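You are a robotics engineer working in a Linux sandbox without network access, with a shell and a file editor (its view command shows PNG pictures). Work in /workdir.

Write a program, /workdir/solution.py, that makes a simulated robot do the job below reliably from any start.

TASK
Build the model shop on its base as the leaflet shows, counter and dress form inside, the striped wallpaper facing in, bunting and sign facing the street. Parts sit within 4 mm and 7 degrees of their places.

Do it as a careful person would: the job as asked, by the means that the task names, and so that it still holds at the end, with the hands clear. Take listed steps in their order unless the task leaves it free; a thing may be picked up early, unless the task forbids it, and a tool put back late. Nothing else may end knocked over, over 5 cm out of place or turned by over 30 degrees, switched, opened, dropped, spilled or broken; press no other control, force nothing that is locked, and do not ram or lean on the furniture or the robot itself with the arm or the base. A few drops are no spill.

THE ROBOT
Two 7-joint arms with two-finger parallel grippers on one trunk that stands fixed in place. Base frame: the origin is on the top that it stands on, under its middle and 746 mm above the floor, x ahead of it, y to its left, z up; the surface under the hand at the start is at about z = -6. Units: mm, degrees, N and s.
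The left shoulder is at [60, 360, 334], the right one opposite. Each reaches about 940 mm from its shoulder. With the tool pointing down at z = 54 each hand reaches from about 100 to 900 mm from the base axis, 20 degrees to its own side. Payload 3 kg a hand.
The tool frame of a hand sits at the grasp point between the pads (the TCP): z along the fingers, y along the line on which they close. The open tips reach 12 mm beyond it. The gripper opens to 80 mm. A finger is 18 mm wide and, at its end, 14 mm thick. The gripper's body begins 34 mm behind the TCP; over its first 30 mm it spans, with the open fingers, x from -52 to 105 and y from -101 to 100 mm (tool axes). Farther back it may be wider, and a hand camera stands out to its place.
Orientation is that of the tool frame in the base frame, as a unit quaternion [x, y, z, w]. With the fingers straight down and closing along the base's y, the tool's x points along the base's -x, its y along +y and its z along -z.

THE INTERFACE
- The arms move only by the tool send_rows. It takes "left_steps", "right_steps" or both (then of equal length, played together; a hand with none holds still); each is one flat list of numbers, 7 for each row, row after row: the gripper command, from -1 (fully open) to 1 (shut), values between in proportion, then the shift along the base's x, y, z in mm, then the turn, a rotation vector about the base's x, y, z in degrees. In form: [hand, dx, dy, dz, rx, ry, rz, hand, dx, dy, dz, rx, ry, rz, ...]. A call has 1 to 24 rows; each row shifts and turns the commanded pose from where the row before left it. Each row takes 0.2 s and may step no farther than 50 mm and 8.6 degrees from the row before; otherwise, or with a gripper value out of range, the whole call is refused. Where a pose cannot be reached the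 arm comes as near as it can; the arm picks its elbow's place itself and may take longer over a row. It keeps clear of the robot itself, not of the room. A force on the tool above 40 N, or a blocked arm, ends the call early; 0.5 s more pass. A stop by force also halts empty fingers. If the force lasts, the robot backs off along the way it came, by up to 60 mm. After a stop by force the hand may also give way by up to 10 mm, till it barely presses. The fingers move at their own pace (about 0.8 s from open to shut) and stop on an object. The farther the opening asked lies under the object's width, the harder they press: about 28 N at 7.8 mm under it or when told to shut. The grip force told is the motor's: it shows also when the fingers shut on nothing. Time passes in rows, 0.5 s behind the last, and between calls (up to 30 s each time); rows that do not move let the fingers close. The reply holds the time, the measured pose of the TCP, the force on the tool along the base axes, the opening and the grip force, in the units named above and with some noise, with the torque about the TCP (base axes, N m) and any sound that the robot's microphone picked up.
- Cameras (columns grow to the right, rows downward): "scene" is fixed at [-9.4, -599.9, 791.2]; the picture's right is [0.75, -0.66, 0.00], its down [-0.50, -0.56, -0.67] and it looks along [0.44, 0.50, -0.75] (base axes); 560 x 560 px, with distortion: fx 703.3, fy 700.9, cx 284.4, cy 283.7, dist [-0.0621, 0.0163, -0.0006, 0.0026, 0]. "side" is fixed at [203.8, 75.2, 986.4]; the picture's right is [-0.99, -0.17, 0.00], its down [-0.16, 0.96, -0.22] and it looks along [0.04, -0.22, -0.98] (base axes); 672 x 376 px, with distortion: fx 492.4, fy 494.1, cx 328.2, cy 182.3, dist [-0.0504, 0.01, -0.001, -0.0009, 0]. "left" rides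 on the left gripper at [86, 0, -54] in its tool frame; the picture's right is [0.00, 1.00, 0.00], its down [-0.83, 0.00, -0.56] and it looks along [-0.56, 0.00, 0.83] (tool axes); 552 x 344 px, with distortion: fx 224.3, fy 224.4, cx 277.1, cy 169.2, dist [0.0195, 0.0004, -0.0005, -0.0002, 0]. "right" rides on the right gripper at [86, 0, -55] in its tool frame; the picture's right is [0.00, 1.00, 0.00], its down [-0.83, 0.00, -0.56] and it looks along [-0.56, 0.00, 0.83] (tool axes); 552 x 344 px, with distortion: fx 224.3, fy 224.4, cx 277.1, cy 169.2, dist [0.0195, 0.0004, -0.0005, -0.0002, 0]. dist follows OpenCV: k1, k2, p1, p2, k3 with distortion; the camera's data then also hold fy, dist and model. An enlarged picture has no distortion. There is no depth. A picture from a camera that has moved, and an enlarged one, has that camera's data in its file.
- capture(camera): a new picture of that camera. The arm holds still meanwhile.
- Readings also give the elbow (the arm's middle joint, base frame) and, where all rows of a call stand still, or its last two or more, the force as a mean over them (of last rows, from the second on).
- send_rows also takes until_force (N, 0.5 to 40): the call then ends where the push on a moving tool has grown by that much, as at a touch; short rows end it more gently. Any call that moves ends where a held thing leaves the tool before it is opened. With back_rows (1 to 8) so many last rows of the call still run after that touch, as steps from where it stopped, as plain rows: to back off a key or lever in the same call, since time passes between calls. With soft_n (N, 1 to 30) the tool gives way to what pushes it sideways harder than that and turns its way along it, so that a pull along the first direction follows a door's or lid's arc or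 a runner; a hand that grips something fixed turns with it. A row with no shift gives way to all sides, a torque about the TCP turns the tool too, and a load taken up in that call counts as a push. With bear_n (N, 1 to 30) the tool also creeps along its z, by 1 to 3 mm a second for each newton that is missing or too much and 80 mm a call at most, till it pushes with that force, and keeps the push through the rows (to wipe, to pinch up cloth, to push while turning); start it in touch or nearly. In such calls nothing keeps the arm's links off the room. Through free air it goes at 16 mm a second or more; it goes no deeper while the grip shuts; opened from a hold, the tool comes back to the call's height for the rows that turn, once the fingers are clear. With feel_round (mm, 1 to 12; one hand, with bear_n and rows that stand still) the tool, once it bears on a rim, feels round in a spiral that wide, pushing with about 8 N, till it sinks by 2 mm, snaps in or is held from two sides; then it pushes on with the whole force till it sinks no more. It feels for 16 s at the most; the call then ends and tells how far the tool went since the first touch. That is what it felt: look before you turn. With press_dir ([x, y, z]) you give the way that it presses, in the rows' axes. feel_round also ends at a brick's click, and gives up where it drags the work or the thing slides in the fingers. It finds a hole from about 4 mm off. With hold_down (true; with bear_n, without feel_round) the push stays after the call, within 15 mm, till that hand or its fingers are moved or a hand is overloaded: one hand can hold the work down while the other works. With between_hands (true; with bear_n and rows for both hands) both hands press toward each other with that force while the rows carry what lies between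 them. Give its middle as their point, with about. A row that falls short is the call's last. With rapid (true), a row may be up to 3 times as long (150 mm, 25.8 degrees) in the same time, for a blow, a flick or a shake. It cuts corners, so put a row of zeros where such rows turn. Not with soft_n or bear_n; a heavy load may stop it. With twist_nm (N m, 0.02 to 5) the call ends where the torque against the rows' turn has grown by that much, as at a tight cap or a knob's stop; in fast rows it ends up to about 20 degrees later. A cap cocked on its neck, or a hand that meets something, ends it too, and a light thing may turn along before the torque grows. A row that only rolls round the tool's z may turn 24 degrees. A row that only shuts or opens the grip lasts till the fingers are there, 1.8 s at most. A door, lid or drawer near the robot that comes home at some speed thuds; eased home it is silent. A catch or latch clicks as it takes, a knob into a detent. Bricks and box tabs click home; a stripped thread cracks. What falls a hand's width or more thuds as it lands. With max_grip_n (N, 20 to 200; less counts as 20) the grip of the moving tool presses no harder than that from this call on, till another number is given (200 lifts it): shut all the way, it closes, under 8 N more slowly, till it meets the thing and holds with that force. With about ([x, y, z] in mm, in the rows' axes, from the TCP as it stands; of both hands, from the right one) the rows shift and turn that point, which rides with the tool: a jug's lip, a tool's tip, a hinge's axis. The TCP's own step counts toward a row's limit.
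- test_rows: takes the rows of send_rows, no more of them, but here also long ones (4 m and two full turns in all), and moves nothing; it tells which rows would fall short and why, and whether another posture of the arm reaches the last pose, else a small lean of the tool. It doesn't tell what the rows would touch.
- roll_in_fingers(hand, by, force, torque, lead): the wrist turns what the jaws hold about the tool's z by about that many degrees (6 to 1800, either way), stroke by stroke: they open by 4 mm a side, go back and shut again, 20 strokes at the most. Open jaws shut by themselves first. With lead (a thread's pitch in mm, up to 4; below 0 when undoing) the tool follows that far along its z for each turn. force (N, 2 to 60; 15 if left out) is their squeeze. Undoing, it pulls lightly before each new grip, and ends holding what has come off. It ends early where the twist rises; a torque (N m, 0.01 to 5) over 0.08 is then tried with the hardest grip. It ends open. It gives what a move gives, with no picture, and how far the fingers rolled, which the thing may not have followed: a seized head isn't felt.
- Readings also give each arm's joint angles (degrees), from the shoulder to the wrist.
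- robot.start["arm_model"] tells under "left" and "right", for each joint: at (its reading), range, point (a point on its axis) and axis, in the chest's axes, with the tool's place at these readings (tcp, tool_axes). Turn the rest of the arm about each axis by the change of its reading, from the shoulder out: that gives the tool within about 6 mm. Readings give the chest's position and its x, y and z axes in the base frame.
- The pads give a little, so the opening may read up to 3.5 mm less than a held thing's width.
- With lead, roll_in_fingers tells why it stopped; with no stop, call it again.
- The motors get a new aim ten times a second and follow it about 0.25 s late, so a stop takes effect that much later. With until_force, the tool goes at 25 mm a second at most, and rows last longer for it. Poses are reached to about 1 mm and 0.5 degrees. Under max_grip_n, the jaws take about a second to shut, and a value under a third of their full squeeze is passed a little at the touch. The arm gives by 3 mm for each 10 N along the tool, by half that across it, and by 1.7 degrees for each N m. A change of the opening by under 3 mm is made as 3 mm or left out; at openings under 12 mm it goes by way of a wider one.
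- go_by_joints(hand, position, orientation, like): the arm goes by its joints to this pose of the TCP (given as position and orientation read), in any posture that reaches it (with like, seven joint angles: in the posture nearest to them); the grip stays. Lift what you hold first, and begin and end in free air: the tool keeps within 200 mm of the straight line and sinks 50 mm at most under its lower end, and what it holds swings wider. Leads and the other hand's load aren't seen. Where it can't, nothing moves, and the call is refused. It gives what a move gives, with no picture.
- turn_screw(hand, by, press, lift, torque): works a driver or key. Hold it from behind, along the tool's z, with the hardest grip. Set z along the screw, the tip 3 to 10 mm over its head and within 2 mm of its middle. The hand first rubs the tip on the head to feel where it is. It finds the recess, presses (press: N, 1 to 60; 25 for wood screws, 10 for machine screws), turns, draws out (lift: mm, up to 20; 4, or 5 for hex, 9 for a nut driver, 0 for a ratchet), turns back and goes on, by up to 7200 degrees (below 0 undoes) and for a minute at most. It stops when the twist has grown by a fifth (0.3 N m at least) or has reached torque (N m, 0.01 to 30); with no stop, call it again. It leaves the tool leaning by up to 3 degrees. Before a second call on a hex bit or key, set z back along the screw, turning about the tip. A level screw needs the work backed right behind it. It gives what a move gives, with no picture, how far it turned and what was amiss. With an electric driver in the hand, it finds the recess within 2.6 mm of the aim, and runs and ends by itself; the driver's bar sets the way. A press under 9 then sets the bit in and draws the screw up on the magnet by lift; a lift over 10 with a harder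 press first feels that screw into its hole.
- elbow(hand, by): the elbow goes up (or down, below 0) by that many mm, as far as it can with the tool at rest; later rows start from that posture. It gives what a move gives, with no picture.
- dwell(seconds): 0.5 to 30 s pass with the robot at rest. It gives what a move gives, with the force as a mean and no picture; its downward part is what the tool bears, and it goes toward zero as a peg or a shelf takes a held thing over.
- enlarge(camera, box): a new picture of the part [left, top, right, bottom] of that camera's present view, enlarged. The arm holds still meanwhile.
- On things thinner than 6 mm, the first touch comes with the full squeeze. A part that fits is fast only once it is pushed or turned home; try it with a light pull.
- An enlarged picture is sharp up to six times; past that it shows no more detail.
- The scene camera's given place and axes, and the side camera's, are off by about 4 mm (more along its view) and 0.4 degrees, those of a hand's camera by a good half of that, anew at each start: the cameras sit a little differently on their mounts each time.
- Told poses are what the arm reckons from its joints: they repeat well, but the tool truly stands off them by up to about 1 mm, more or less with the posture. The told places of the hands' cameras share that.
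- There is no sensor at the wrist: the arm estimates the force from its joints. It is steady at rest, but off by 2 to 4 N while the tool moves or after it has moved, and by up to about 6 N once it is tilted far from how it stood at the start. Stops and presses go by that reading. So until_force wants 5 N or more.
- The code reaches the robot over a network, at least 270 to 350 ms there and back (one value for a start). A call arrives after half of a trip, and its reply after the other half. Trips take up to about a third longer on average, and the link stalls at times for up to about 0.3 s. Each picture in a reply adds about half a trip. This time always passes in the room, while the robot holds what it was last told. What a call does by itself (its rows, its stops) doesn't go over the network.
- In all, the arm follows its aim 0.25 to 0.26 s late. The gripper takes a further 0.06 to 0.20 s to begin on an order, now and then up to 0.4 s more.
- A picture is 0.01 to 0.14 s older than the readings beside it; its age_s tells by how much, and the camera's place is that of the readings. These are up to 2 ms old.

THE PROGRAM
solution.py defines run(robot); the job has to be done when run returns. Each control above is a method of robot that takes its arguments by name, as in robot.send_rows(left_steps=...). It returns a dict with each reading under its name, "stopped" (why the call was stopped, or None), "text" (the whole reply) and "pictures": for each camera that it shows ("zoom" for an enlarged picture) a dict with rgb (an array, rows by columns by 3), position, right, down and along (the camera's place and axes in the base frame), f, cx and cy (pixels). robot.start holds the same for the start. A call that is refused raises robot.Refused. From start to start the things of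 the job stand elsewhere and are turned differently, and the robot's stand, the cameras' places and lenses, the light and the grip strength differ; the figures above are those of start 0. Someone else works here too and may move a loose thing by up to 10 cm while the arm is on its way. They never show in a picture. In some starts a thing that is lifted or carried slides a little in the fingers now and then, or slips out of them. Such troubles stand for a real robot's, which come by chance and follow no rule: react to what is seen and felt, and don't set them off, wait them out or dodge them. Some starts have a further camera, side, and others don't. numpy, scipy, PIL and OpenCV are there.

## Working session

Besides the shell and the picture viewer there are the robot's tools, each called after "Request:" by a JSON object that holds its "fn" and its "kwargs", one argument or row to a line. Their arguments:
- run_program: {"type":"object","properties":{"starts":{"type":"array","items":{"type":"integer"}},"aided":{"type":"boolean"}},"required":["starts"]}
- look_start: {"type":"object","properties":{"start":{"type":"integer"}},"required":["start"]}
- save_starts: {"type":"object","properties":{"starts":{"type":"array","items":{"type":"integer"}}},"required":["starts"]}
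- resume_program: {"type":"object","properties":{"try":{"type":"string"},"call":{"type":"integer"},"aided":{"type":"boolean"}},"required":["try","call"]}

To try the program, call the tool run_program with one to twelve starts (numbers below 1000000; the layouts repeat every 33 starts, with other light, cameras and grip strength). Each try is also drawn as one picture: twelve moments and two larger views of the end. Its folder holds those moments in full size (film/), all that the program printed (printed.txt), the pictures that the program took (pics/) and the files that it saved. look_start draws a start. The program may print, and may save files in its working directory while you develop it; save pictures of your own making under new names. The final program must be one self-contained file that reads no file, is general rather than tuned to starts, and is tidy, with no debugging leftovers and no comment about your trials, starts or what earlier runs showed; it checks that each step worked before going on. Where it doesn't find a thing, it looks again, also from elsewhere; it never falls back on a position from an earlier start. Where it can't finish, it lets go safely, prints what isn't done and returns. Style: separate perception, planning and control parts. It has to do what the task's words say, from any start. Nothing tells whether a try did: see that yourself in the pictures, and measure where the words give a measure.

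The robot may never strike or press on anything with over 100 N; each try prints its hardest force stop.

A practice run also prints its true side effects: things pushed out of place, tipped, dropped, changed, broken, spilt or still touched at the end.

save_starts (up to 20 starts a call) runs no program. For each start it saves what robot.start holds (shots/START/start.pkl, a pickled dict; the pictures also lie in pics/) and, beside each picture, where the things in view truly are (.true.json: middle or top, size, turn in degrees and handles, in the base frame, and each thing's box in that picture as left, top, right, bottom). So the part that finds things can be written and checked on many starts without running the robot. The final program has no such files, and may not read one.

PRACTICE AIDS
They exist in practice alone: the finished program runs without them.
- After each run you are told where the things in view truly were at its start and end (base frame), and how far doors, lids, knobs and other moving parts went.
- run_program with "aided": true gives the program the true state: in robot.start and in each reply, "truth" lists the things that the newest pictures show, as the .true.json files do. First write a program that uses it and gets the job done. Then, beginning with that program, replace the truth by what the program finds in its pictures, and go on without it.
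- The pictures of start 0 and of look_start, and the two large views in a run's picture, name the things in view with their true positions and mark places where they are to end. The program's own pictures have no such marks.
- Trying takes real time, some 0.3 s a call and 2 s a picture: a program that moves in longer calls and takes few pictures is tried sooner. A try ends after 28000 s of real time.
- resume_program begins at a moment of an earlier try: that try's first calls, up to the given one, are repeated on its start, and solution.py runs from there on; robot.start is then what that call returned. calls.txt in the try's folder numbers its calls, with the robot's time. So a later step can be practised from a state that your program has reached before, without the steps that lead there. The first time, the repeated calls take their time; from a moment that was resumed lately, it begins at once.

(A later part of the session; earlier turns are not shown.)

```bash
cd /workdir; cat dev/src/50_plan.py
```

```text
# =============================================================================
# Planning: grasps
# =============================================================================

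LEANS = (0, 12, -12, 22, -22, 30, -30, 40, -40, 50, -50, 58, -58)
PICK_SPARE = 14.0
TIGHT_SPARE = 6.0
RELEASE_SPARE = 8.0
EASY = 2.5
PINCH_LEANS = (0, 15, -15, 30, -30, 45, -45, 54, -54, 62, -62)
PINCH_POSES = np.array([[pose(ry=lean) @ pose(z=-PAD_MIDDLE - back) for back in (0, 3.5, 6, 7.8)]
                        for lean in PINCH_LEANS])
MEETING = np.array([370.0, -30.0, 290.0])
STANDOFF = 120.0


@dataclass
class Access:
    """A straight way to a tool pose: the other arm's posture, the own one above, and the shift back up to it."""
    cost: float
    hand: str
    rest: np.ndarray
    above: np.ndarray
    lift: np.ndarray

    @property
    def target(self):
        return shifted(tool_pose(self.hand, self.above), -self.lift)


@dataclass
class Plan:
    """How a part is taken, and perhaps how it gets to a goal. grip is the tool's pose in the part's frame."""
    cost: float
    grip: np.ndarray
    width: float
    pick: Access
    place: Access = None
    goal: Goal = None
    turn: float = 0.0
    spare: float = PICK_SPARE


@dataclass
class Slide:
    """A thing's way over the table, the loose parts that stand in it, and the part by which it is drawn, if any."""
    thing: Thing
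    way: np.ndarray
    blockers: list
    handle: Part = None


def cheapest_first(plans):
    return sorted(plans, key=lambda plan: plan.cost)


def grips(part, lean):
    """(price, tool pose in the part's frame, width) of the ways to take a part from above."""
    tips = 4.3 * np.cos(np.radians(lean)) + 5 * abs(np.sin(np.radians(lean))) + 4.5
    for (x, z, direction, width), side in itertools.product(part.pads, (-90, 90)):
        height = max(z * part.scale, part.entry * part.scale + tips + 2)
        grip = pose(x * part.scale, 0, height) @ tool_frame(direction + side, lean) @ pose(z=-PAD_MIDDLE)
        if tool_gap(part.box(), HAND_BODY, grip) > 4:
            yield (lean / 22) ** 2 + abs(x) / 25 + (width > 30) * 0.5, grip, width * part.scale


def pinches(part):
    """(middle, closing axis, width) of the places, in nominal measures, at which a fallen part may be pinched."""
    shape, (length, width), (x_axis, y_axis, z_axis) = part.shape, part.shape.half, np.eye(3)
    for z in (TAB + 5, shape.top / 2, shape.top - 5) if shape.flat else (-2, 3, shape.top / 2, shape.top - 5):
        yield z * UP, x_axis, 2 * length
        for x in (0, length / 2, -length / 2, length - 5, 5 - length) if length > 15 else (0,):
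            yield np.array([x, 0, z]), y_axis, 2 * width
    yield shape.top / 2 * UP, z_axis, shape.top
    beside_tab = shape.profile[0, 0] + 11 / part.scale
    for x in (-beside_tab, beside_tab) if shape.flat else ():
        yield np.array([x, 0, (shape.top + TAB) / 2]), z_axis, shape.top - TAB


def between_pads(tool, point):
    aside, _, ahead = apply(inverse(tool), point)
    return abs(aside) < 8.5 and ahead < 12


def fallen_grips(part, floor, spare):
    """(price, tool pose in the part's frame, width) of the ways to take a part as it lies."""
    up, found = part.pose[2, :3], []
    for (middle, axis, width), side, aside in itertools.product(pinches(part), (1, -1), (0, 6, -6)):
        if width * part.scale < 77 and abs(axis @ up) < 0.8:
            frame, middle, width = np.eye(4), middle * part.scale, width * part.scale
            down = unit(axis * (axis @ up) - up)
            frame[:3] = np.c_[np.cross(side * axis, down), side * axis, down, middle]
            options = frame @ pose(aside) @ PINCH_POSES
            clear = ((tool_gap(floor, hand_boxes(width, spare), part.pose @ options) > 1.2)
                     & (tool_gap(part.box(), HAND_BODY, options) > 4))
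            nearest = np.clip(middle, *part.box().corners()[[0, -1]])
            price = norm(middle - part.box().poses[0, :3, 3]) / 25 + abs(aside) / 2
            found += [(price + (lean / 30) ** 2 + free.argmax() / 2, poses[free.argmax()], width)
                      for lean, poses, free in zip(PINCH_LEANS, options, clear)
                      if free.any() and between_pads(poses[free.argmax()], nearest)]
    return sorted(found, key=first)


def takeovers(part, held, width):
    """The grips from above that a second hand can come to while the first has this grip."""
    giver = hand_boxes(width, RELEASE_SPARE)
    giver = giver.moved(held) + giver.moved(held @ pose(z=-30)) + giver.moved(held @ pose(z=-60))
    for price, grip, width in (option for lean in LEANS[:7] for option in grips(part, lean)):
        taker, way = hand_boxes(width, PICK_SPARE), np.array([grip @ pose(z=-back) for back in (0, 25, 50)])
        gap = min(tool_gap(giver, taker, way).min(), tool_gap(giver, HAND_BODY, way).min() / 3)
        if gap > 3:
            yield price + 6 / gap, grip, width


def presses(part, lean):
    """(price, tool pose in the part's frame, width) of the ways to set the shut finger tips on a part as it lies."""
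    shape, fingers, block = part.shape, hand_boxes(0)[:FINGER_BLOCKS], part.box().moved(part.pose)
    lengths = shape.half[0] * np.array((0, -0.7, 0.7) if shape.half[0] > 20 else [0])
    heights = shape.top * np.array((0.5, 0.2, 0.85))
    heights = heights[np.interp(heights, shape.profile[:, 2], shape.profile[:, 0]) > 0.65 * shape.half[0]]
    edges = [(0, 0), (6, 0), (-6, 0), (0, 11), (0, -11)]
    for x, z, heading, edge in itertools.product(lengths, heights, range(0, 360, 30), edges):
        spot = part.at(x, 0, z)[:3, 3]
        tips = tool_frame(part.heading + heading, lean) @ pose(*edge, -9)
        options = np.array([shifted(tips, spot + rise * UP) for rise in range(0, 45, 3)])
        clear = tool_gap(block, fingers, options) > 1
        if clear.any():
            price = (lean / 15) ** 2 + norm(spot - part.middle) / 15 + 2 * any(edge)
            yield price, inverse(part.pose) @ options[clear.argmax()], 0


def view_pose(target, heading, lean, distance):
    """The tool's pose at which its camera looks at the target."""
    frame = tool_frame(heading, lean)
    camera = frame @ CAMERA_POSE
    return shifted(frame, target - camera[:3, 3] - distance * camera[:3, 2])


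def blindness(tool, foot, clutter):
    """0 where a hand's camera sees a part's foot well; more where it looks along the part, or is hidden."""
    eye = apply(tool, CAMERA_IN_TOOL)
    end_on = angle_between(eye - foot[:3, 3], foot[:3, 2]) < 24
    return 1.5 * end_on + 4 * clutter.hide(eye, apply(foot, [16 * UP]), 4)[0]


class Planner:
    """Plans views, grasps, slides and handovers in the world as it is known.

    mishaps lists (hand, tool pose) of the approaches that went wrong, so that others are tried.
    """

    def __init__(self, world):
        self.world, self.mishaps = world, []

    def view(self, hand, points, wishes, hiders, other_joints, near):
        """The posture that shows the points nearly as one of the wishes (heading, lean, distance) asks, or None."""
        space = Space(hand, self.world.clutter() + self.world.floor(), other_joints, hand_boxes(80))
        best = (np.inf, None)
        changes = itertools.product(np.arange(-45, 46, 22.5), (0, -17, 17, -34), (0, 50, 110, 200))
        changes = sorted((abs(c[0]) / 40 + abs(c[1]) / 15 + c[2] / 70, c) for c in changes)
        for (price, change), wish in itertools.product(changes, wishes):
            T = view_pose(points.mean(0), *np.add(wish, change))
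            hidden = hiders.hide(apply(T, CAMERA_IN_TOOL), points).mean()
            price += 6 * hidden
            own_side = hand == "left" or T[1, 3] < 200
            if price + 1 < best[0] and hidden < 0.75 and own_side and tool_gap(space.obstacles, space.bare, T) > 30:
                found = space.best_posture([T], near)
                if found and found[0] + price < best[0]:
                    best = found[0] + price, found[1]
        return best[1]

    def lift(self, foot):
        """The shift that takes a part from this pose to above everything near it, and away from the arms' feet."""
        height = max(50.0, self.world.table + 115 * self.world.base.scale + 20 - foot[2, 3])
        away = min((foot[:3, 3] - KEEP_OFF[:, :3]) * (1, 1, 0), key=norm)
        slants = norm(away) < 190 and foot[2, 3] < self.world.table + 3
        return height * (UP + 0.4 * slants * unit(away))

    def access(self, hand, poses, tool, lift, clutter, floor, most=np.inf, pressing=True):
        """The best way down to the first of the tool poses, on through them and up again, or None."""
        poses = np.reshape(poses, (-1, 4, 4))
        path = np.array([*(shifted(poses[0], up) for up in np.linspace(lift, 0, 7)), *poses[1:]])
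        fingers, body = tool[:FINGER_BLOCKS], tool[FINGER_BLOCKS:]
        headroom = self.world.headroom(body.moved(poses[0]).corners())
        if headroom < 1 or keep_off_gap(tool, poses).min() < 0 or tool_gap(floor + clutter, tool, poses).min() < 1.2:
            return None
        clearance = min(tool_gap(clutter, body, path).min(), 3 * tool_gap(clutter, fingers, path).min())
        price, best = (max(11 - clearance, 0) / 5) ** 2 + max(18 - headroom, 0) / 3, None
        price += 3 * sum(side == hand and norm((T - poses[0])[:3, 3]) < 15 and norm(turn_between(T, poses[0])) < 35
                         for side, T in self.mishaps)
        path = [path[0], path[4], *poses] + [shifted(poses[-1], lift)] * (len(poses) > 1)
        for k, rest in enumerate(RESTS[OTHER[hand]]):
            if clearance < 2.5 or price + 0.5 * k + 0.8 > (best.cost if best else most):
                break
            found = Space(hand, clutter + floor, rest, tool).best_posture(path, pressing=max(pressing, 0.04))
            if found and (best is None or found[0] + price + 0.5 * k < best.cost):
                best = Access(found[0] + price + 0.5 * k, hand, rest, found[1], lift)
        return best

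    def surroundings(self, part):
        """The clutter and the floor that a hand has to mind round this part."""
        return self.world.clutter([part] + [self.world.things[part.support]] * part.shape.round), self.world.floor()

    def grasp(self, hand, part, foot, grip, tool, around, most=np.inf):
        """The best access to a part whose foot is at this pose, or None."""
        price = 0 if part.shape.flat else blindness(foot @ grip, foot, around[0])
        found = self.access(hand, foot @ grip, tool, self.lift(foot), *around, most - price, foot is not part.pose)
        return found and replace(found, cost=found.cost + price)

    def plans(self, part, goal):
        """Ways to carry the part to the goal; the best first."""
        around, known, plans = self.surroundings(part), {}, []

        def access(hand, foot, grip, width, spare):
            key = (hand, spare, round(width), *((foot @ grip)[:3].round(2) + 0.0).ravel())
            if key not in known:
                known[key] = self.grasp(hand, part, foot, grip, hand_boxes(width, spare), around)
            return known[key]

        def endings(price, hand, grip, width, pick=None):
            places = {turn: access(hand, goal.pose(turn), grip, width, RELEASE_SPARE) for turn in goal.turns}
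            return cheapest_first(Plan(price + place.cost + travel((pick or place).above, place.above) / 400,
                                       grip, width, pick, place, goal, turn) for turn, place in places.items() if place)

        if hold := part.hold:
            from_above = hold.pose[2, 2] < -0.5 and abs(hold.pose[1, 2]) < 0.2
            return endings(0, hold.hand, inverse(hold.pose), hold.width) if from_above else []
        for lean in LEANS if part.tilt < 3 else ():
            for (price, grip, width), hand in itertools.product(grips(part, lean), OTHER):
                if len(plans) < 3 or cheapest_first(plans)[0].cost > price + 1.5:
                    if pick := access(hand, part.pose, grip, width, PICK_SPARE):
                        plans += endings(price + pick.cost, hand, grip, width, pick)[:1]
        return cheapest_first(plans)

    def reach_cost(self, part, foot, enough, most):
        """How awkward it is to hold the part at this pose; exact only between enough and most.

        A panel cannot be stood down on its way, so it needs a grip that also takes it out of the rack.
        """
        around, spare = self.surroundings(part), PICK_SPARE if foot is part.pose else RELEASE_SPARE
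        racked = part.shape.flat and part.carrier
        for lean in LEANS:
            if most > max(enough, (lean / 22) ** 2):
                for (price, grip, width), hand in itertools.product(grips(part, lean), OTHER):
                    tool = hand_boxes(width, spare)
                    found = most > enough and self.grasp(hand, part, foot, grip, tool, around, most - price)
                    if found and racked:
                        found = self.grasp(hand, part, part.pose, grip, hand_boxes(width, PICK_SPARE), around) and found
                    most = min(most, price + found.cost) if found else most
        return most

    def hemmed_in(self):
        """The loose parts that would be hard to take up once the shop has grown."""
        world, hemmed = self.world.imagined(), []
        for part, original in zip(world.parts, self.world.parts):
            if part.loose:
                later = Planner(world).reach_cost(part, part.pose, 8, 20)
                if later > 8 and self.reach_cost(original, original.pose, 0, 20) < later - 2:
                    hemmed.append(original)
            part.pose = world.seated_pose(part)
        return hemmed

    def awkwardness(self, base_pose, most, aside=()):
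        """How awkward the seats would be, all told, with the base at this pose and some parts set aside."""
        world = self.world.imagined()
        world.base.pose = base_pose
        steps, total = [], 0.0
        for part, original in zip(world.parts, self.world.parts):
            steps.append((part, None if original in aside else part.pose))
            part.pose = world.seated_pose(part)
        for part, before in reversed(steps):
            if total < most and not part.placed:
                seat, part.pose = part.pose, before
                cost = Planner(world).reach_cost(part, seat, EASY, EASY + min(12, most - total))
                total += max(cost - EASY, 0) * (1.5 if part.berth else 1)
        return total

    def slides(self, thing, moves):
        """For each move (x, y, turn), the way with the fewest loose parts in it, or None."""
        world = self.world
        loose = [part for part in world.parts if part is not thing and part.loose]
        fixed = world.clutter([thing, *loose, *world.riders(thing)]) + world.boards(thing) + COLUMNS
        room = min(8.0, tool_gap(fixed, thing.box(), thing.pose) - 0.5)
        share, rim = np.linspace(0, 1, 11), thing.shape.rings[-1] * thing.scale
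        for x, y, turn in moves:
            options = []
            for gone, turned in ((share, share), (np.minimum(2 * share, 1), np.maximum(2 * share - 1, 0))):
                way = np.array([slid(thing.pose, x * a, y * a, turn * b) for a, b in zip(gone, turned)])
                bare = world.room_at(way[:, None, :3, 3] + rim @ way[:, :3, :3].swapaxes(1, 2)) > 0
                if tool_gap(fixed, thing.box(), way).min() > room and bare.sum(1).min() >= bare[0].sum():
                    gaps = [tool_gap(part.box().moved(part.pose), thing.box(), way) for part in loose]
                    options.append(Slide(thing, way, [part for part, gap in zip(loose, gaps)
                                                      if gap.min() < min(10, gap[0] - 0.5)]))
            yield min(options, key=lambda slide: len(slide.blockers), default=None)

    def base_slide(self):
        """A slide of the base, by a part seated in it, that brings the seats into easy reach; None if it needs none."""
        world, base = self.world, self.world.base
        handles = [world.things[name] for name in ("counter", "long wall", "roof") if world.things[name].placed]
        best, most = None, self.awkwardness(base.pose, 40) - 1
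        if most < 2.5 or not handles:
            return None
        steps = np.arange(-200, 201, 25)
        moves = np.array(list(itertools.product(steps, steps, range(-120, 121, 15))))
        ends = np.array([slid(base.pose, *move) for move in moves])
        elbow_room = (ends @ np.transpose([(-78, -190, 90, 1), (-18, -190, 90, 1), (60, -110, 60, 1),
                                           (-90, 50, 60, 1), (90, 50, 60, 1)]))[:, :3].swapaxes(1, 2)
        crowding = (np.maximum(180 - COLUMNS.distances(elbow_room).min(-1), 0) ** 2
                    + 2 * np.maximum(90 - world.backdrop.distances(elbow_room).min(-1), 0) ** 2).sum(1) / 6000
        effort = norm(moves) / 150 + np.maximum(norm(ends[:, :2, 3] - WORK_MIDDLE) - 150, 0) / 40
        order = np.argsort(crowding + effort)
        order = order[tool_gap(world.boards(base) + world.backdrop + COLUMNS, base.box(), ends[order]) > 3][:500]
        options = [(k, replace(slide, handle=handles[-1]), effort[k] + 0.8 * len(slide.blockers))
                   for k, slide in zip(order, self.slides(base, moves[order])) if slide]
        tried = []
        for k, slide, price in sorted(options, key=lambda option: crowding[option[0]] + option[2]):
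            if len(tried) < 25 and price + 1.5 < most and all(norm(moves[k] - other) > 38 for other in tried):
                tried.append(moves[k])
                cost = price + self.awkwardness(ends[k], most - price, slide.blockers)
                if cost < most - 0.2 and self.pulls(slide):
                    best, most = slide, cost
        return best

    def freeing_slide(self, part):
        """A slide that takes a loose part to where a hand can get round it, or at least out of its corner; or None."""
        if not self.pulls(Slide(part, part.pose[None], [other for other in self.world.parts if other.loose])):
            return None
        rolls = part.shape.round and part.tilt > 3
        ways = sorted(itertools.product((35, 60, 90, 120), range(0, 360, 30)),
                      key=lambda way: way[0] + rolls * abs(wrap(way[1], 180)))
        moves = [apply(pose(rz=part.heading + heading), (length, 0, 0)) for length, heading in ways]
        slides = sorted(filter(None, self.slides(part, moves)), key=lambda slide: len(slide.blockers))
        for slide in slides:
            world = self.world.imagined()
            for blocker in slide.blockers:
                world.things[blocker.name].pose = None
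            moved, planner = world.things[part.name], Planner(world)
            moved.pose = slide.way[-3]
            plans = planner.rescues(moved) if part.tilt > 3 else planner.plans(moved, world.seat(moved))
            if plans and self.pulls(slide):
                return slide
        tall = self.world.clutter([part]) + COLUMNS
        slides.sort(key=lambda slide: -tall.distances(slide.way[-1, :3, 3] + 60 * UP).min())
        return next((slide for slide in slides[:12] if not slide.blockers and self.pulls(slide)), None)

    def pulls(self, slide):
        """Plans that draw a thing along by a handle, or else with the finger tips on its top; the best first."""
        world, part, plans = self.world, slide.handle or slide.thing, []
        riders = [rider for rider in world.riders(slide.thing) if rider is not part]
        around = world.clutter([part, *slide.blockers, *riders]), world.floor()
        way, holds = slide.way @ inverse(slide.way[0]) @ part.pose, grips if slide.handle else presses
        for lean in LEANS:
            for (price, grip, width), hand in itertools.product(holds(part, lean), OTHER):
                spare = width and PICK_SPARE
                tool = hand_boxes(width, spare)
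                if tool_gap(blocks(riders), tool, part.pose @ grip) > 1.2:
                    found = self.access(hand, way @ grip, tool, self.lift(part.pose), *around)
                    plans += [Plan(price + found.cost, grip, width, found, spare=spare)] if found else []
            if len(plans) > 2:
                break
        return cheapest_first(plans)

    def free_spots(self, part, keep_free=Boxes.spanning()):
        """Places on the table, well apart, where the hands have room round the part; the best first."""
        world, chosen = self.world, []
        spots = np.array([(x, y, world.table) for x in range(130, 540, 15) for y in range(-480, 300, 15)])
        shop = Boxes.spanning((-85, 85, -50, 55, 0, 110)).moved(world.base.pose)
        tall = (world.clutter([part]) + COLUMNS + shop).distances(spots + 55 * UP).min(1)
        low = (world.clutter([part]) + world.boards() + ROBOT_FEET + keep_free).distances(spots + 10 * UP).min(1)
        low = np.minimum(low, world.room_at(spots))
        merit = np.minimum(tall, 130) + np.minimum(low, 120) - norm(spots[:, :2] - WORK_MIDDLE) / 6
        for k in np.argsort(-merit):
            if low[k] > 25 and len(chosen) < 6 and all(norm(spots[k] - other) > 70 for other in chosen):
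                chosen.append(spots[k])
        return chosen

    def set_aside(self, part, keep_free=Boxes.spanning()):
        """Ways to stand the part on a free spot; the best first."""
        ways, taken = [], self.world.clutter([part]) + self.world.boards() + ROBOT_FEET + keep_free
        for count, spot in enumerate(self.free_spots(part, keep_free)):
            if count < 2 or not ways:
                foot = pose(*spot, rz=yaw_of(part.pose))
                stood = {turn: replace(part, pose=foot @ pose(rz=turn)) for turn in range(0, 360, 30)}
                turns = [turn for turn, twin in stood.items()
                         if min(tool_gap(taken, part.box(), twin.pose), self.world.room_round(twin)) > 12]
                ways += self.plans(part, Goal(None, foot, tuple(turns)))[:3]
        return cheapest_first(ways)

    def lay_downs(self, part):
        """Ways to lay a held part on a free spot, tilted as it was taken up; the best first."""
        world, hold, grip, ways = self.world, part.hold, inverse(part.hold.pose), []
        clutter, floor, tool = world.clutter([part]), world.floor(), hand_boxes(hold.width, RELEASE_SPARE)
        for (rank, spot), turn in itertools.product(enumerate(self.free_spots(part)), range(0, 360, 30)):
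            laid = replace(part, pose=pose(rz=turn) @ hold.taken)
            lowest = np.r_[laid.vertices(), tool.moved(laid.pose @ grip).corners(1.5)][:, 2].min()
            laid.pose = shifted(laid.pose, spot - (*laid.middle[:2], lowest))
            room = min(tool_gap(clutter + world.boards() + ROBOT_FEET, part.box(), laid.pose), world.room_round(laid))
            if room > 5 and (rank < 2 or not ways):
                found = self.access(hold.hand, laid.pose @ grip, tool, self.lift(pose(*spot)), clutter, floor)
                ways += [replace(found, cost=found.cost + rank + 40 / room)] if found else []
        return cheapest_first(ways)

    def rescues(self, part):
        """Ways to take up a fallen part, best so that the other hand can take it over; the best first."""
        clutter, floor, plans = self.world.clutter([part]), self.world.floor(), []
        if part.shape.flat:
            clutter += part.box(rings=2).moved(part.pose)
        options = [(price + extra, grip, width, spare) for extra, spare in ((0, PICK_SPARE), (2, TIGHT_SPARE))
                   for price, grip, width in fallen_grips(part, floor, spare)]
        for price, grip, width, spare in sorted(options, key=first):
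            if plans and price > cheapest_first(plans)[0].cost - 1.5:
                break
            tool, lift = part.pose @ grip, self.lift(pose(*part.middle[:2], part.corners()[:, 2].min()))
            lift = norm(lift) * unit(lift - tool[:3, 1] * (tool[:3, 1] @ lift))
            ways = [self.access(hand, tool, hand_boxes(width, spare), lift, clutter, floor, pressing=part.lies_flat)
                    for hand in OTHER]
            if any(ways):
                price += min(map(first, takeovers(part, grip, width)), default=8)
                plans += [Plan(price + way.cost, grip, width, way, spare=spare) for way in ways if way]
        return cheapest_first(plans)

    def handovers(self, part):
        """Ways for the other hand to take over a held part, with a grip by which it can be set down."""
        world, hold = self.world, part.hold
        giver, taker, held = hold.hand, OTHER[hold.hand], inverse(hold.pose)
        obstacles = world.clutter([part]) + world.floor()
        giving = Space(giver, obstacles, RESTS[taker][0], hand_boxes(hold.width))
        inward = {"left": unit((0.2, -1, -0.7)), "right": unit((0.2, 1, -0.7))}
        poses = np.tile(pose(*MEETING), (1500, 1, 1))
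        poses[:, :3, :3] = Rotation.random(len(poses), 0).as_matrix()
        poses = poses @ inverse(part.box().poses[0])
        plans = []
        for price, grip, width in sorted(takeovers(part, held, hold.width), key=first)[:12]:
            taking = Space(taker, obstacles, RESTS[giver][0], hand_boxes(width, PICK_SPARE))
            ease = sum(T[:, :3, 2] @ inward[hand] + 0.3 * T[:, 2, 0]
                       for hand, T in ((giver, poses @ held), (taker, poses @ grip)))
            options = []
            for T in [part.pose, *poses[np.argsort(-ease)[:60:4]]]:
                give = giving.best_posture([T @ held, T @ held @ pose(z=-STANDOFF)])
                take = give and taking.best_posture([T @ grip @ pose(z=-STANDOFF), T @ grip])
                if take and Space(taker, obstacles, give[1], taking.bare).gap(take[1]) > 0:
                    options.append(Access(give[0] + take[0] + 2 * (T is not part.pose), taker, give[1], take[1],
                                          -STANDOFF * (T @ grip)[:3, 2]))
            if options:
                access = cheapest_first(options)[0]
                plans.append(Plan(price + access.cost + self.onward_cost(part, Hold(taker, inverse(grip), width)),
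                                  grip, width, access))
        return cheapest_first(plans)

    def onward_cost(self, part, hold):
        """How awkward it would be to seat a part that is held like this."""
        world = self.world.imagined()
        twin = world.things[part.name]
        twin.hold = hold
        for detour, goal in zip((0, 4), world.sockets(twin)):
            if plans := Planner(world).plans(twin, goal):
                return detour + min(plans[0].cost, 5)
        return 10 if part.berth else 5
```

```bash
cd /workdir; cat dev/src/70_eyes.py; cat dev/raw.py dev/raw2.py; ls runs/073_start234/pics | tail -24
```

```text
# =============================================================================
# Control: looking
# =============================================================================

WIDE = (5, 3, 2, 1.2, 0.7, 0.5)
NARROW = WIDE[2:]
KIT_AREA = np.array([(20, -660), (620, 320)])
WHOLE_TABLE = np.array([(0, -680), (620, 400)])
# (hand, x, y, heading) of the looks straight down that together cover the table.
STATIONS = [("left", 300, 70, 0), ("left", 330, -170, 0), ("right", 380, -330, 0), ("right", 270, -590, -20)]
# (heading, lean, distance) of views.
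CALIBRATION_VIEWS = [(-135, -30, 170), (-90, 0, 290), (-20, -30, 300), (20, 5, 190), (90, -30, 170), (135, 0, 220)]
WIDE_VIEWS = [(-100, -12, 330), (0, -25, 330), (100, -12, 330)]
CLOSE_VIEWS = [(-115, 0, 240), (0, 0, 240), (115, 0, 240)]
SURE = 0.85


def least_merit(thing):
    """The merit from which a sighting is believed; a panel's plain outline is more easily mistaken."""
    return 0.82 if thing.shape.flat else 0.72


class Eyes:
    """Takes pictures with the hands' cameras and keeps the world up to date."""

    def __init__(self, rig, world, planner, mover):
        self.rig, self.world, self.planner, self.mover = rig, world, planner, mover
        self.calibrated, self.vain_searches = set(), 0
        self.station_shifts = itertools.cycle([(0, 0, 0), (60, 40, -70), (-40, -40, 60)])

    def aim(self, hand, points, *wishes, hiders=Boxes.spanning()):
        """Point a hand's camera at the points; tells whether it could."""
        rig = self.rig
        posture = self.planner.view(hand, np.atleast_2d(points), wishes, hiders + rig.body(OTHER[hand]),
                                    rig.joints(OTHER[hand]), rig.joints(hand))
        if posture is None:
            return False
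        try:
            self.mover.go(hand, posture)
        except OutOfReach:
            return False
        return True

    def overview(self, zoom=2.85):
        """Pictures of the whole table, each time from other places."""
        pictures, shift = [], next(self.station_shifts)
        for hand, *station in STATIONS:
            x, y, heading = np.add(station, shift)
            if not self.world.held(hand):
                self.mover.park(OTHER[hand])
                if self.aim(hand, (x, y, 0), (heading, -CAMERA_TILT, 430)):
                    pictures.append(self.rig.look(hand, least=zoom))
        return pictures

    def look_round(self, points, views, least=1.0, hiders=Boxes.spanning()):
        """Pictures of the points from several sides, from others after a search in vain; by the nearer free hand."""
        pictures = {}
        for hand in sorted(OTHER, reverse=bool(points[:, 1].mean() < -120)):
            if len(pictures) < len(views) and not self.world.held(hand):
                self.mover.park(OTHER[hand])
                for view in views:
                    wish = np.add(view, (wrap(45 * self.vain_searches, 115), 0, 0))
                    if view not in pictures and self.aim(hand, points, wish, hiders=hiders):
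                        pictures[view] = self.rig.look(hand, points, least)
        return list(pictures.values())

    def survey(self):
        """Find the kit, calibrate the cameras on its base, and map what else is on the table."""
        world, pictures = self.world, self.overview()
        if len(self.calibrated) < 2:
            self.calibrated.clear()
            self.find_base(pictures)
        for hand in sorted(set(OTHER) - self.calibrated, reverse=True):
            self.calibrate(hand)
        finder, world.suspects = Finder(world, pictures), Boxes.spanning()
        for thing in sorted(world.things.values(), key=lambda thing: -norm(thing.shape.half)):
            if thing.pose is None:
                sightings = finder.upright(thing, KIT_AREA)
                best, second, *_ = [*map(first, sightings), 0, 0]
                note("sighted", thing.name, best, second, truth_miss(replace(thing, pose=sightings[0][1]), pictures[0]) if sightings else "")  #DBG
                if best > max(least_merit(thing), second + 0.2):
                    world.move(thing, sightings[0][1])
                else:
                    self.accept(thing, self.examine(thing, sightings))
        map_table(world, pictures)
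        HOOK("survey", self, pictures)  #DBG

    def find_base(self, pictures):
        """Find the base and its rough size, in single pictures since the cameras do not yet agree."""
        world, found = self.world, []
        for scale, picture in itertools.product((0.95, 1.0, 1.05), pictures[1:3]):
            world.set_scale(scale)
            found += [(merit, T, scale) for merit, T in Finder(world, [picture]).upright(world.base, KIT_AREA)]
        if not found:
            raise Trouble("the base is not to be seen")
        _, world.base.pose, scale = max(found, key=first)
        world.set_scale(scale)
        for _, T in Finder(world, pictures).upright(world.rack, KIT_AREA)[:1]:
            note("suspected", truth_miss(replace(world.rack, pose=T), pictures[0]))  #DBG
            world.suspect(world.rack, T)

    def calibrate(self, hand):
        """Find how a camera sits on its hand, and with that the base's pose and size and the table's height."""
        world, base = self.world, self.world.base
        self.mover.park(OTHER[hand])
        pictures = [self.rig.look(hand, base.corners()) for view in CALIBRATION_VIEWS
                    if self.aim(hand, base.corners(), view)]
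        HOOK("cal", self, pictures)  #DBG
        sigmas = [1, 1, 0.5, 0.1, 0.1, 0.5, 0.003] if self.calibrated else [4, 4, 6, 0.1, 0.1, 2, 0.03]
        fits = [fit_mount(base, pictures, sigmas, rise) for rise in ([0] if self.calibrated else range(-12, 13, 4))]
        note("  shares", [round(float(f[0].share), 2) for f in fits], [round(float(f[1].pose[2, 3]), 1) for f in fits])  #DBG
        fit, twin, mount = max(fits, key=lambda found: found[0].share)
        if fit.share < 0.85:
            raise Trouble(f"the {hand} camera does not show the base clearly")
        base.pose, self.rig.mount[hand][:] = twin.pose, mount
        note("calibrated", hand, len(pictures), twin.scale, self.rig.mount[hand], truth_miss(twin, pictures[0]))  #DBG
        world.set_scale(twin.scale)
        world.table = base.at(z=-BASE_HEIGHT)[2, 3]
        self.calibrated.add(hand)

    def search(self, thing):
        """Find a thing anew: round where it was, or else all over the table."""
        world, found = self.world, []
        if thing.pose is not None:
            area = thing.middle[:2] + np.array([[-140], [140]])
            points = np.array([(x, y, world.table + 20) for x, y in itertools.product(*area.T)])
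            sightings = Finder(world, self.look_round(points, WIDE_VIEWS, least=3.8)).anyhow(thing, area, 270000)
            found = self.examine(thing, [(0, thing.pose)] * thing.placed + sightings)
        if max(map(first, found), default=0) < least_merit(thing):
            found += self.examine(thing, Finder(world, self.overview(3.8)).anyhow(thing, WHOLE_TABLE, 810000))
        self.accept(thing, found)

    def examine(self, thing, sightings):
        """New sightings, from close looks at the places of the best ones, up to the first that is sure."""
        visited, found = [], []
        for _, T in sightings[:3]:
            self.world.suspect(thing, T)
        for _, T in sightings:
            twin = replace(thing, pose=T)
            if len(visited) == 4 or max(map(first, found), default=0) >= SURE:
                break
            if all(norm(twin.middle - place) > 15 for place in visited):
                visited.append(twin.middle)
                found += self.close_look(thing, twin)
        self.world.suspects = Boxes.spanning()
        return found

    def close_look(self, thing, guess):
        """The sightings near a guess."""
        world = self.world
        hiders = blocks(part for part in world.parts if part is not thing and part.carrier and not thing.shape.holes)
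        finder = Finder(world, self.look_round(guess.corners(15), CLOSE_VIEWS, hiders=hiders))
        area = guess.middle[:2] + np.array([[-15], [15]])
        found = [(merit + self.credit(thing, T), T) for merit, T in finder.anyhow(thing, area, 60000, [guess.pose])]
        for merit, T in best_first(found)[:1]: note("examined", thing.name, merit, replace(thing, pose=T).tilt, truth_miss(replace(thing, pose=T), finder.pictures[0]))  #DBG
        return found

    def credit(self, thing, T):
        """What speaks for a pose apart from the edges: the part was seated there, or a panel's foot is in a slot."""
        if thing.placed and norm((T - thing.pose)[:3, 3]) < 3:
            return 0.25
        slots = self.world.sockets(thing) if thing.shape.flat and angle_between(T[:3, 2], UP) < 12 else []
        return 0.15 * any(norm((T - slot.pose())[:3, 3]) < 3 for slot in slots)

    def accept(self, thing, sightings):
        """Take the best sighting for true; after searches in vain also a less clear one."""
        merit, T = max(sightings, key=first, default=(0, None))
        if merit < least_merit(thing) - 0.06 * min(self.vain_searches, 3):
            self.vain_searches += 1
            raise Lost(thing)
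        if isinstance(thing, Part):
            self.world.lodge(thing, settled(thing.shape, self.facing(thing, T) if thing.printed else T))
        else:
            self.world.move(thing, T)
        self.vain_searches = 0

    def facing(self, part, T):
        """The pose of a panel, turned round if its print is seen to be on the other side.

        A part that seems to overlap the panel has given way to it, and may hide less than is believed.
        """
        twin, world = replace(part, pose=T), self.world
        apart = blocks(other for other in world.parts
                       if other is not part and tool_gap(blocks([other]), part.box(), T) > 0)
        face_on = [(yaw_of(T @ pose(rz=side)), 15 - 30 * abs(T[2, 1]), 220) for side in (90, -90)]
        for views, blockers in ((face_on, world.blockers(part)), (CLOSE_VIEWS, apart)):
            pictures = self.look_round(twin.corners(3), views, hiders=blockers)
            if faces := [face for picture in pictures if (face := print_contrast(twin, picture, blockers))]:
                for face in faces: note("  face", part.name, *face)  #DBG
                vote = sum(side * np.clip(np.log(contrast / PRINT_CONTRAST), -1, 2) for side, contrast in faces)
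                return T @ pose(rz=180) if vote * part.printed < 0 else T
        self.vain_searches += 1
        raise Lost(part)

    def locate(self, thing, pictures, reaches):
        """Correct the place and turn of a resting thing by the pictures; by the last alone where they disagree."""
        blockers = self.world.blockers(thing)
        for chosen in (pictures, pictures[-1:])[:len(pictures)]:
            twin = copy.copy(thing)
            fit = fit_standing(twin, chosen, blockers, reaches)
            shot(twin, pictures[-1], blockers, fit)  #DBG
            if fit.worst_share >= 0.4:
                if chosen is not pictures: note("ALONE", thing.name, fit.worst_share)  #DBG
                return self.world.move(thing, slid(thing.pose, *fit.values[[0, 1, 5]]))
        raise Lost(thing)

    def sight(self, hand, thing, reaches, earlier=()):
        """Correct the pose of a thing in a hand's view, by way of the board that it stands in."""
        board = self.world.board_under(thing)
        picture = self.rig.look(hand, board.corners(6))
        self.locate(board, [*earlier, picture], reaches)
        return picture

    def confirm(self, part, pictures):
        """Check that a part is where it is believed to be, as far as the pictures show it."""
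        shares = []
        for picture in pictures:
            twin = copy.copy(part)
            fit = fit_pose(twin, [picture], (0.5, 0.5, 0.8, 2, 2, 1), self.world.blockers(part), WIDE[1:], part.pose)
            if sum(map(len, fit.met)) > 25:
                shot(twin, picture, self.world.blockers(part), fit)  #DBG
                shares.append(fit.worst_share * (norm(twin.middle - part.middle) < 4))
        note("confirm", part.name, max(shares, default=-1.0))  #DBG
        if max(shares, default=1) < 0.42:
            raise Lost(part)

    def review(self, parts):
        """Look at the shop from all sides, and check that these parts are seated."""
        world = self.world
        pictures = self.look_round(np.r_[world.base.corners(), world.base.corners() + 110 * UP], CLOSE_VIEWS)
        for picture in pictures:
            self.align(picture, world.base)
        for part in parts:
            self.confirm(part, pictures)

    def align(self, picture, board, *more):
        """Take the arm's own error out of a picture, by the board in it and in more pictures from the same place."""
        twin = copy.copy(board)
        fit = fit_standing(twin, [picture, *more], self.world.blockers(board), WIDE)
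        note("  aligned", fit.values, fit.share)  #DBG
        if fit.share > 0.55:
            picture.told = board.pose @ inverse(twin.pose) @ picture.told

    def refit_hold(self, part, tool, pictures, sigmas, reaches, **guesses):
        """Correct how a part sits in the fingers, if the pictures show it well enough. Tells whether they did."""
        part.pose, blockers = tool @ part.hold.pose, self.world.blockers(part)
        fit = fit_held(part, tool, pictures, sigmas, blockers, reaches, **guesses)
        for picture in pictures: shot(part, picture, blockers, fit)  #DBG
        if len(pictures) > 1: note("inspected", fit.share, (part.pose - tool @ part.hold.pose)[:3, 3], turn_between(tool @ part.hold.pose, part.pose))  #DBG
        if sure := fit.share > 0.42:
            part.hold.pose = inverse(tool) @ part.pose
        part.pose = tool @ part.hold.pose
        return sure

    def check_hold(self, part, picture, reaches):
        """See in its own hand's picture how a part sits. A panel shows its edge alone, and nothing along its face."""
        side_on = not part.shape.flat and not blindness(picture.tool, part.pose, self.world.clutter([part]))
        sigmas = (1.2, 0.4, 0.7, 0.3, 3, 0.5) if side_on else (1.2, 0.4, 0, 0.3, 0.5, 0.5)
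        if part.shape.flat:
            sigmas = (0, 0.4, 0, 0.3, 0, 0.5)
        sags = range(0, 13, 3) if side_on else [0]
        return self.refit_hold(part, picture.tool, [picture], sigmas, reaches, sags=sags)

    def inspect(self, part, board=None, swings=(0, -10, 10, -25, 25)):
        """Have the other hand's camera see from two sides how a held part hangs, and stands to a board."""
        rig, hand = self.rig, part.hold.hand
        self.mover.check_load(hand)
        watcher, pictures = OTHER[hand], [rig.look(hand, part.corners(12))]
        back, across = rig.joints(watcher), yaw_of(rig.pose(hand) @ pose(rz=90))
        for side in (-45, 45):
            wishes = [(across + side, 30, 260), (across + side + 180, 30, 260)]
            if part.tilt > 30:
                wishes += [(side / 2, 15, 260), (2 * side, 15, 260)]
            if self.aim(watcher, part.vertices(), *wishes, hiders=self.world.blockers(part)):
                pictures.append(rig.look(watcher, part.corners(max(swings)), most=6))
                if board:
                    self.align(pictures[-1], board, rig.look(watcher, board.corners(6)))
        if len(pictures) < 3: note("NOVIEW", len(pictures))  #DBG
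        self.mover.check_load(hand)
        if len(pictures) > 1:
            self.refit_hold(part, pictures[0].tool, pictures, (3, 0.4, 3, 0.3, 6, 0.5), WIDE,
                            sags=(0, -6, 6, 12, 18), swings=swings)
        self.mover.go(watcher, back)
# raw.py RUN t0 t1 [list|n n n]: pictures of an unlogged run
exec(open('/workdir/dev/env.py').read())
import json
run=glob.glob('/workdir/runs/'+sys.argv[1]+'*')[0];t0,t1=map(float,sys.argv[2:4]);ims=[];prev=None
F=iter(sorted(glob.glob(run+'/pics/*_zoom.json'),key=lambda f:int(f.split('/')[-1].split('_')[0])))
for l in open(run+'/calls.txt'):
    n,t,_,k=l.split()[:4]
    if k=='enlarge': f=next(F)[:-5]
    if k=='enlarge' and t0<=float(t)<=t1:
        d=json.load(open(f+'.json'))
        if len(sys.argv)==4:
            if prev is None or norm(np.subtract(d['position'],prev))>3:
                d['rgb']=np.zeros((344,552,3));p=Picture(d,np.zeros(6));print(f"\n{n} t{float(t):.0f}",np.round(d['position']).astype(int),'->',p.on_level(p.size/2,0)[:2].round().astype(int),end=' ')
            else: print('+',end='')
            prev=d['position']
        elif n in sys.argv[4:]:
            im=cv2.imread(f+'.png')[::-1,::-1,::-1].copy();cv2.putText(im,f'{n} t{t}',(4,14),0,.5,(255,0,255),1,cv2.LINE_AA);ims.append(im)
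if ims: sv(tile(ims,3 if len(ims)>4 or len(ims)==3 else 2))
# rebuild stitched pictures of an unlogged run
exec(open('/workdir/dev/env.py').read())
import json
def rawpics(run,firsts,mount=np.zeros(6)):
    run=glob.glob('/workdir/runs/'+run+'*')[0]
    F=sorted(glob.glob(run+'/pics/*_zoom.json'),key=lambda f:int(f.split('/')[-1].split('_')[0]))
    N=[int(l.split()[0]) for l in open(run+'/calls.txt') if 'enlarge' in l];M=dict(zip(N,F));out=[]
    for n in firsts:
        T=[]
        while n in M:
            d=json.load(open(M[n]));d['rgb']=cv2.imread(M[n][:-4]+'png')[...,::-1].copy();p=Picture(d,mount)
            p.tool=p.told@inverse(CAMERA_POSE@pose(rz=90));p.robot=finger_outline(0).moved(p.tool)+COLUMNS;T.append(p);n+=1
        out.append(stitched(T) if len(T)>1 else T[0])
    return out
099_zoom.json
099_zoom.png
101_zoom.json
101_zoom.png
106_zoom.json
106_zoom.png
108_zoom.json
108_zoom.png
112_zoom.json
112_zoom.png
119_zoom.json
119_zoom.png
121_zoom.json
121_zoom.png
123_zoom.json
123_zoom.png
133_zoom.json
133_zoom.png
134_zoom.json
134_zoom.png
136_zoom.json
136_zoom.png
139_zoom.json
139_zoom.png
```

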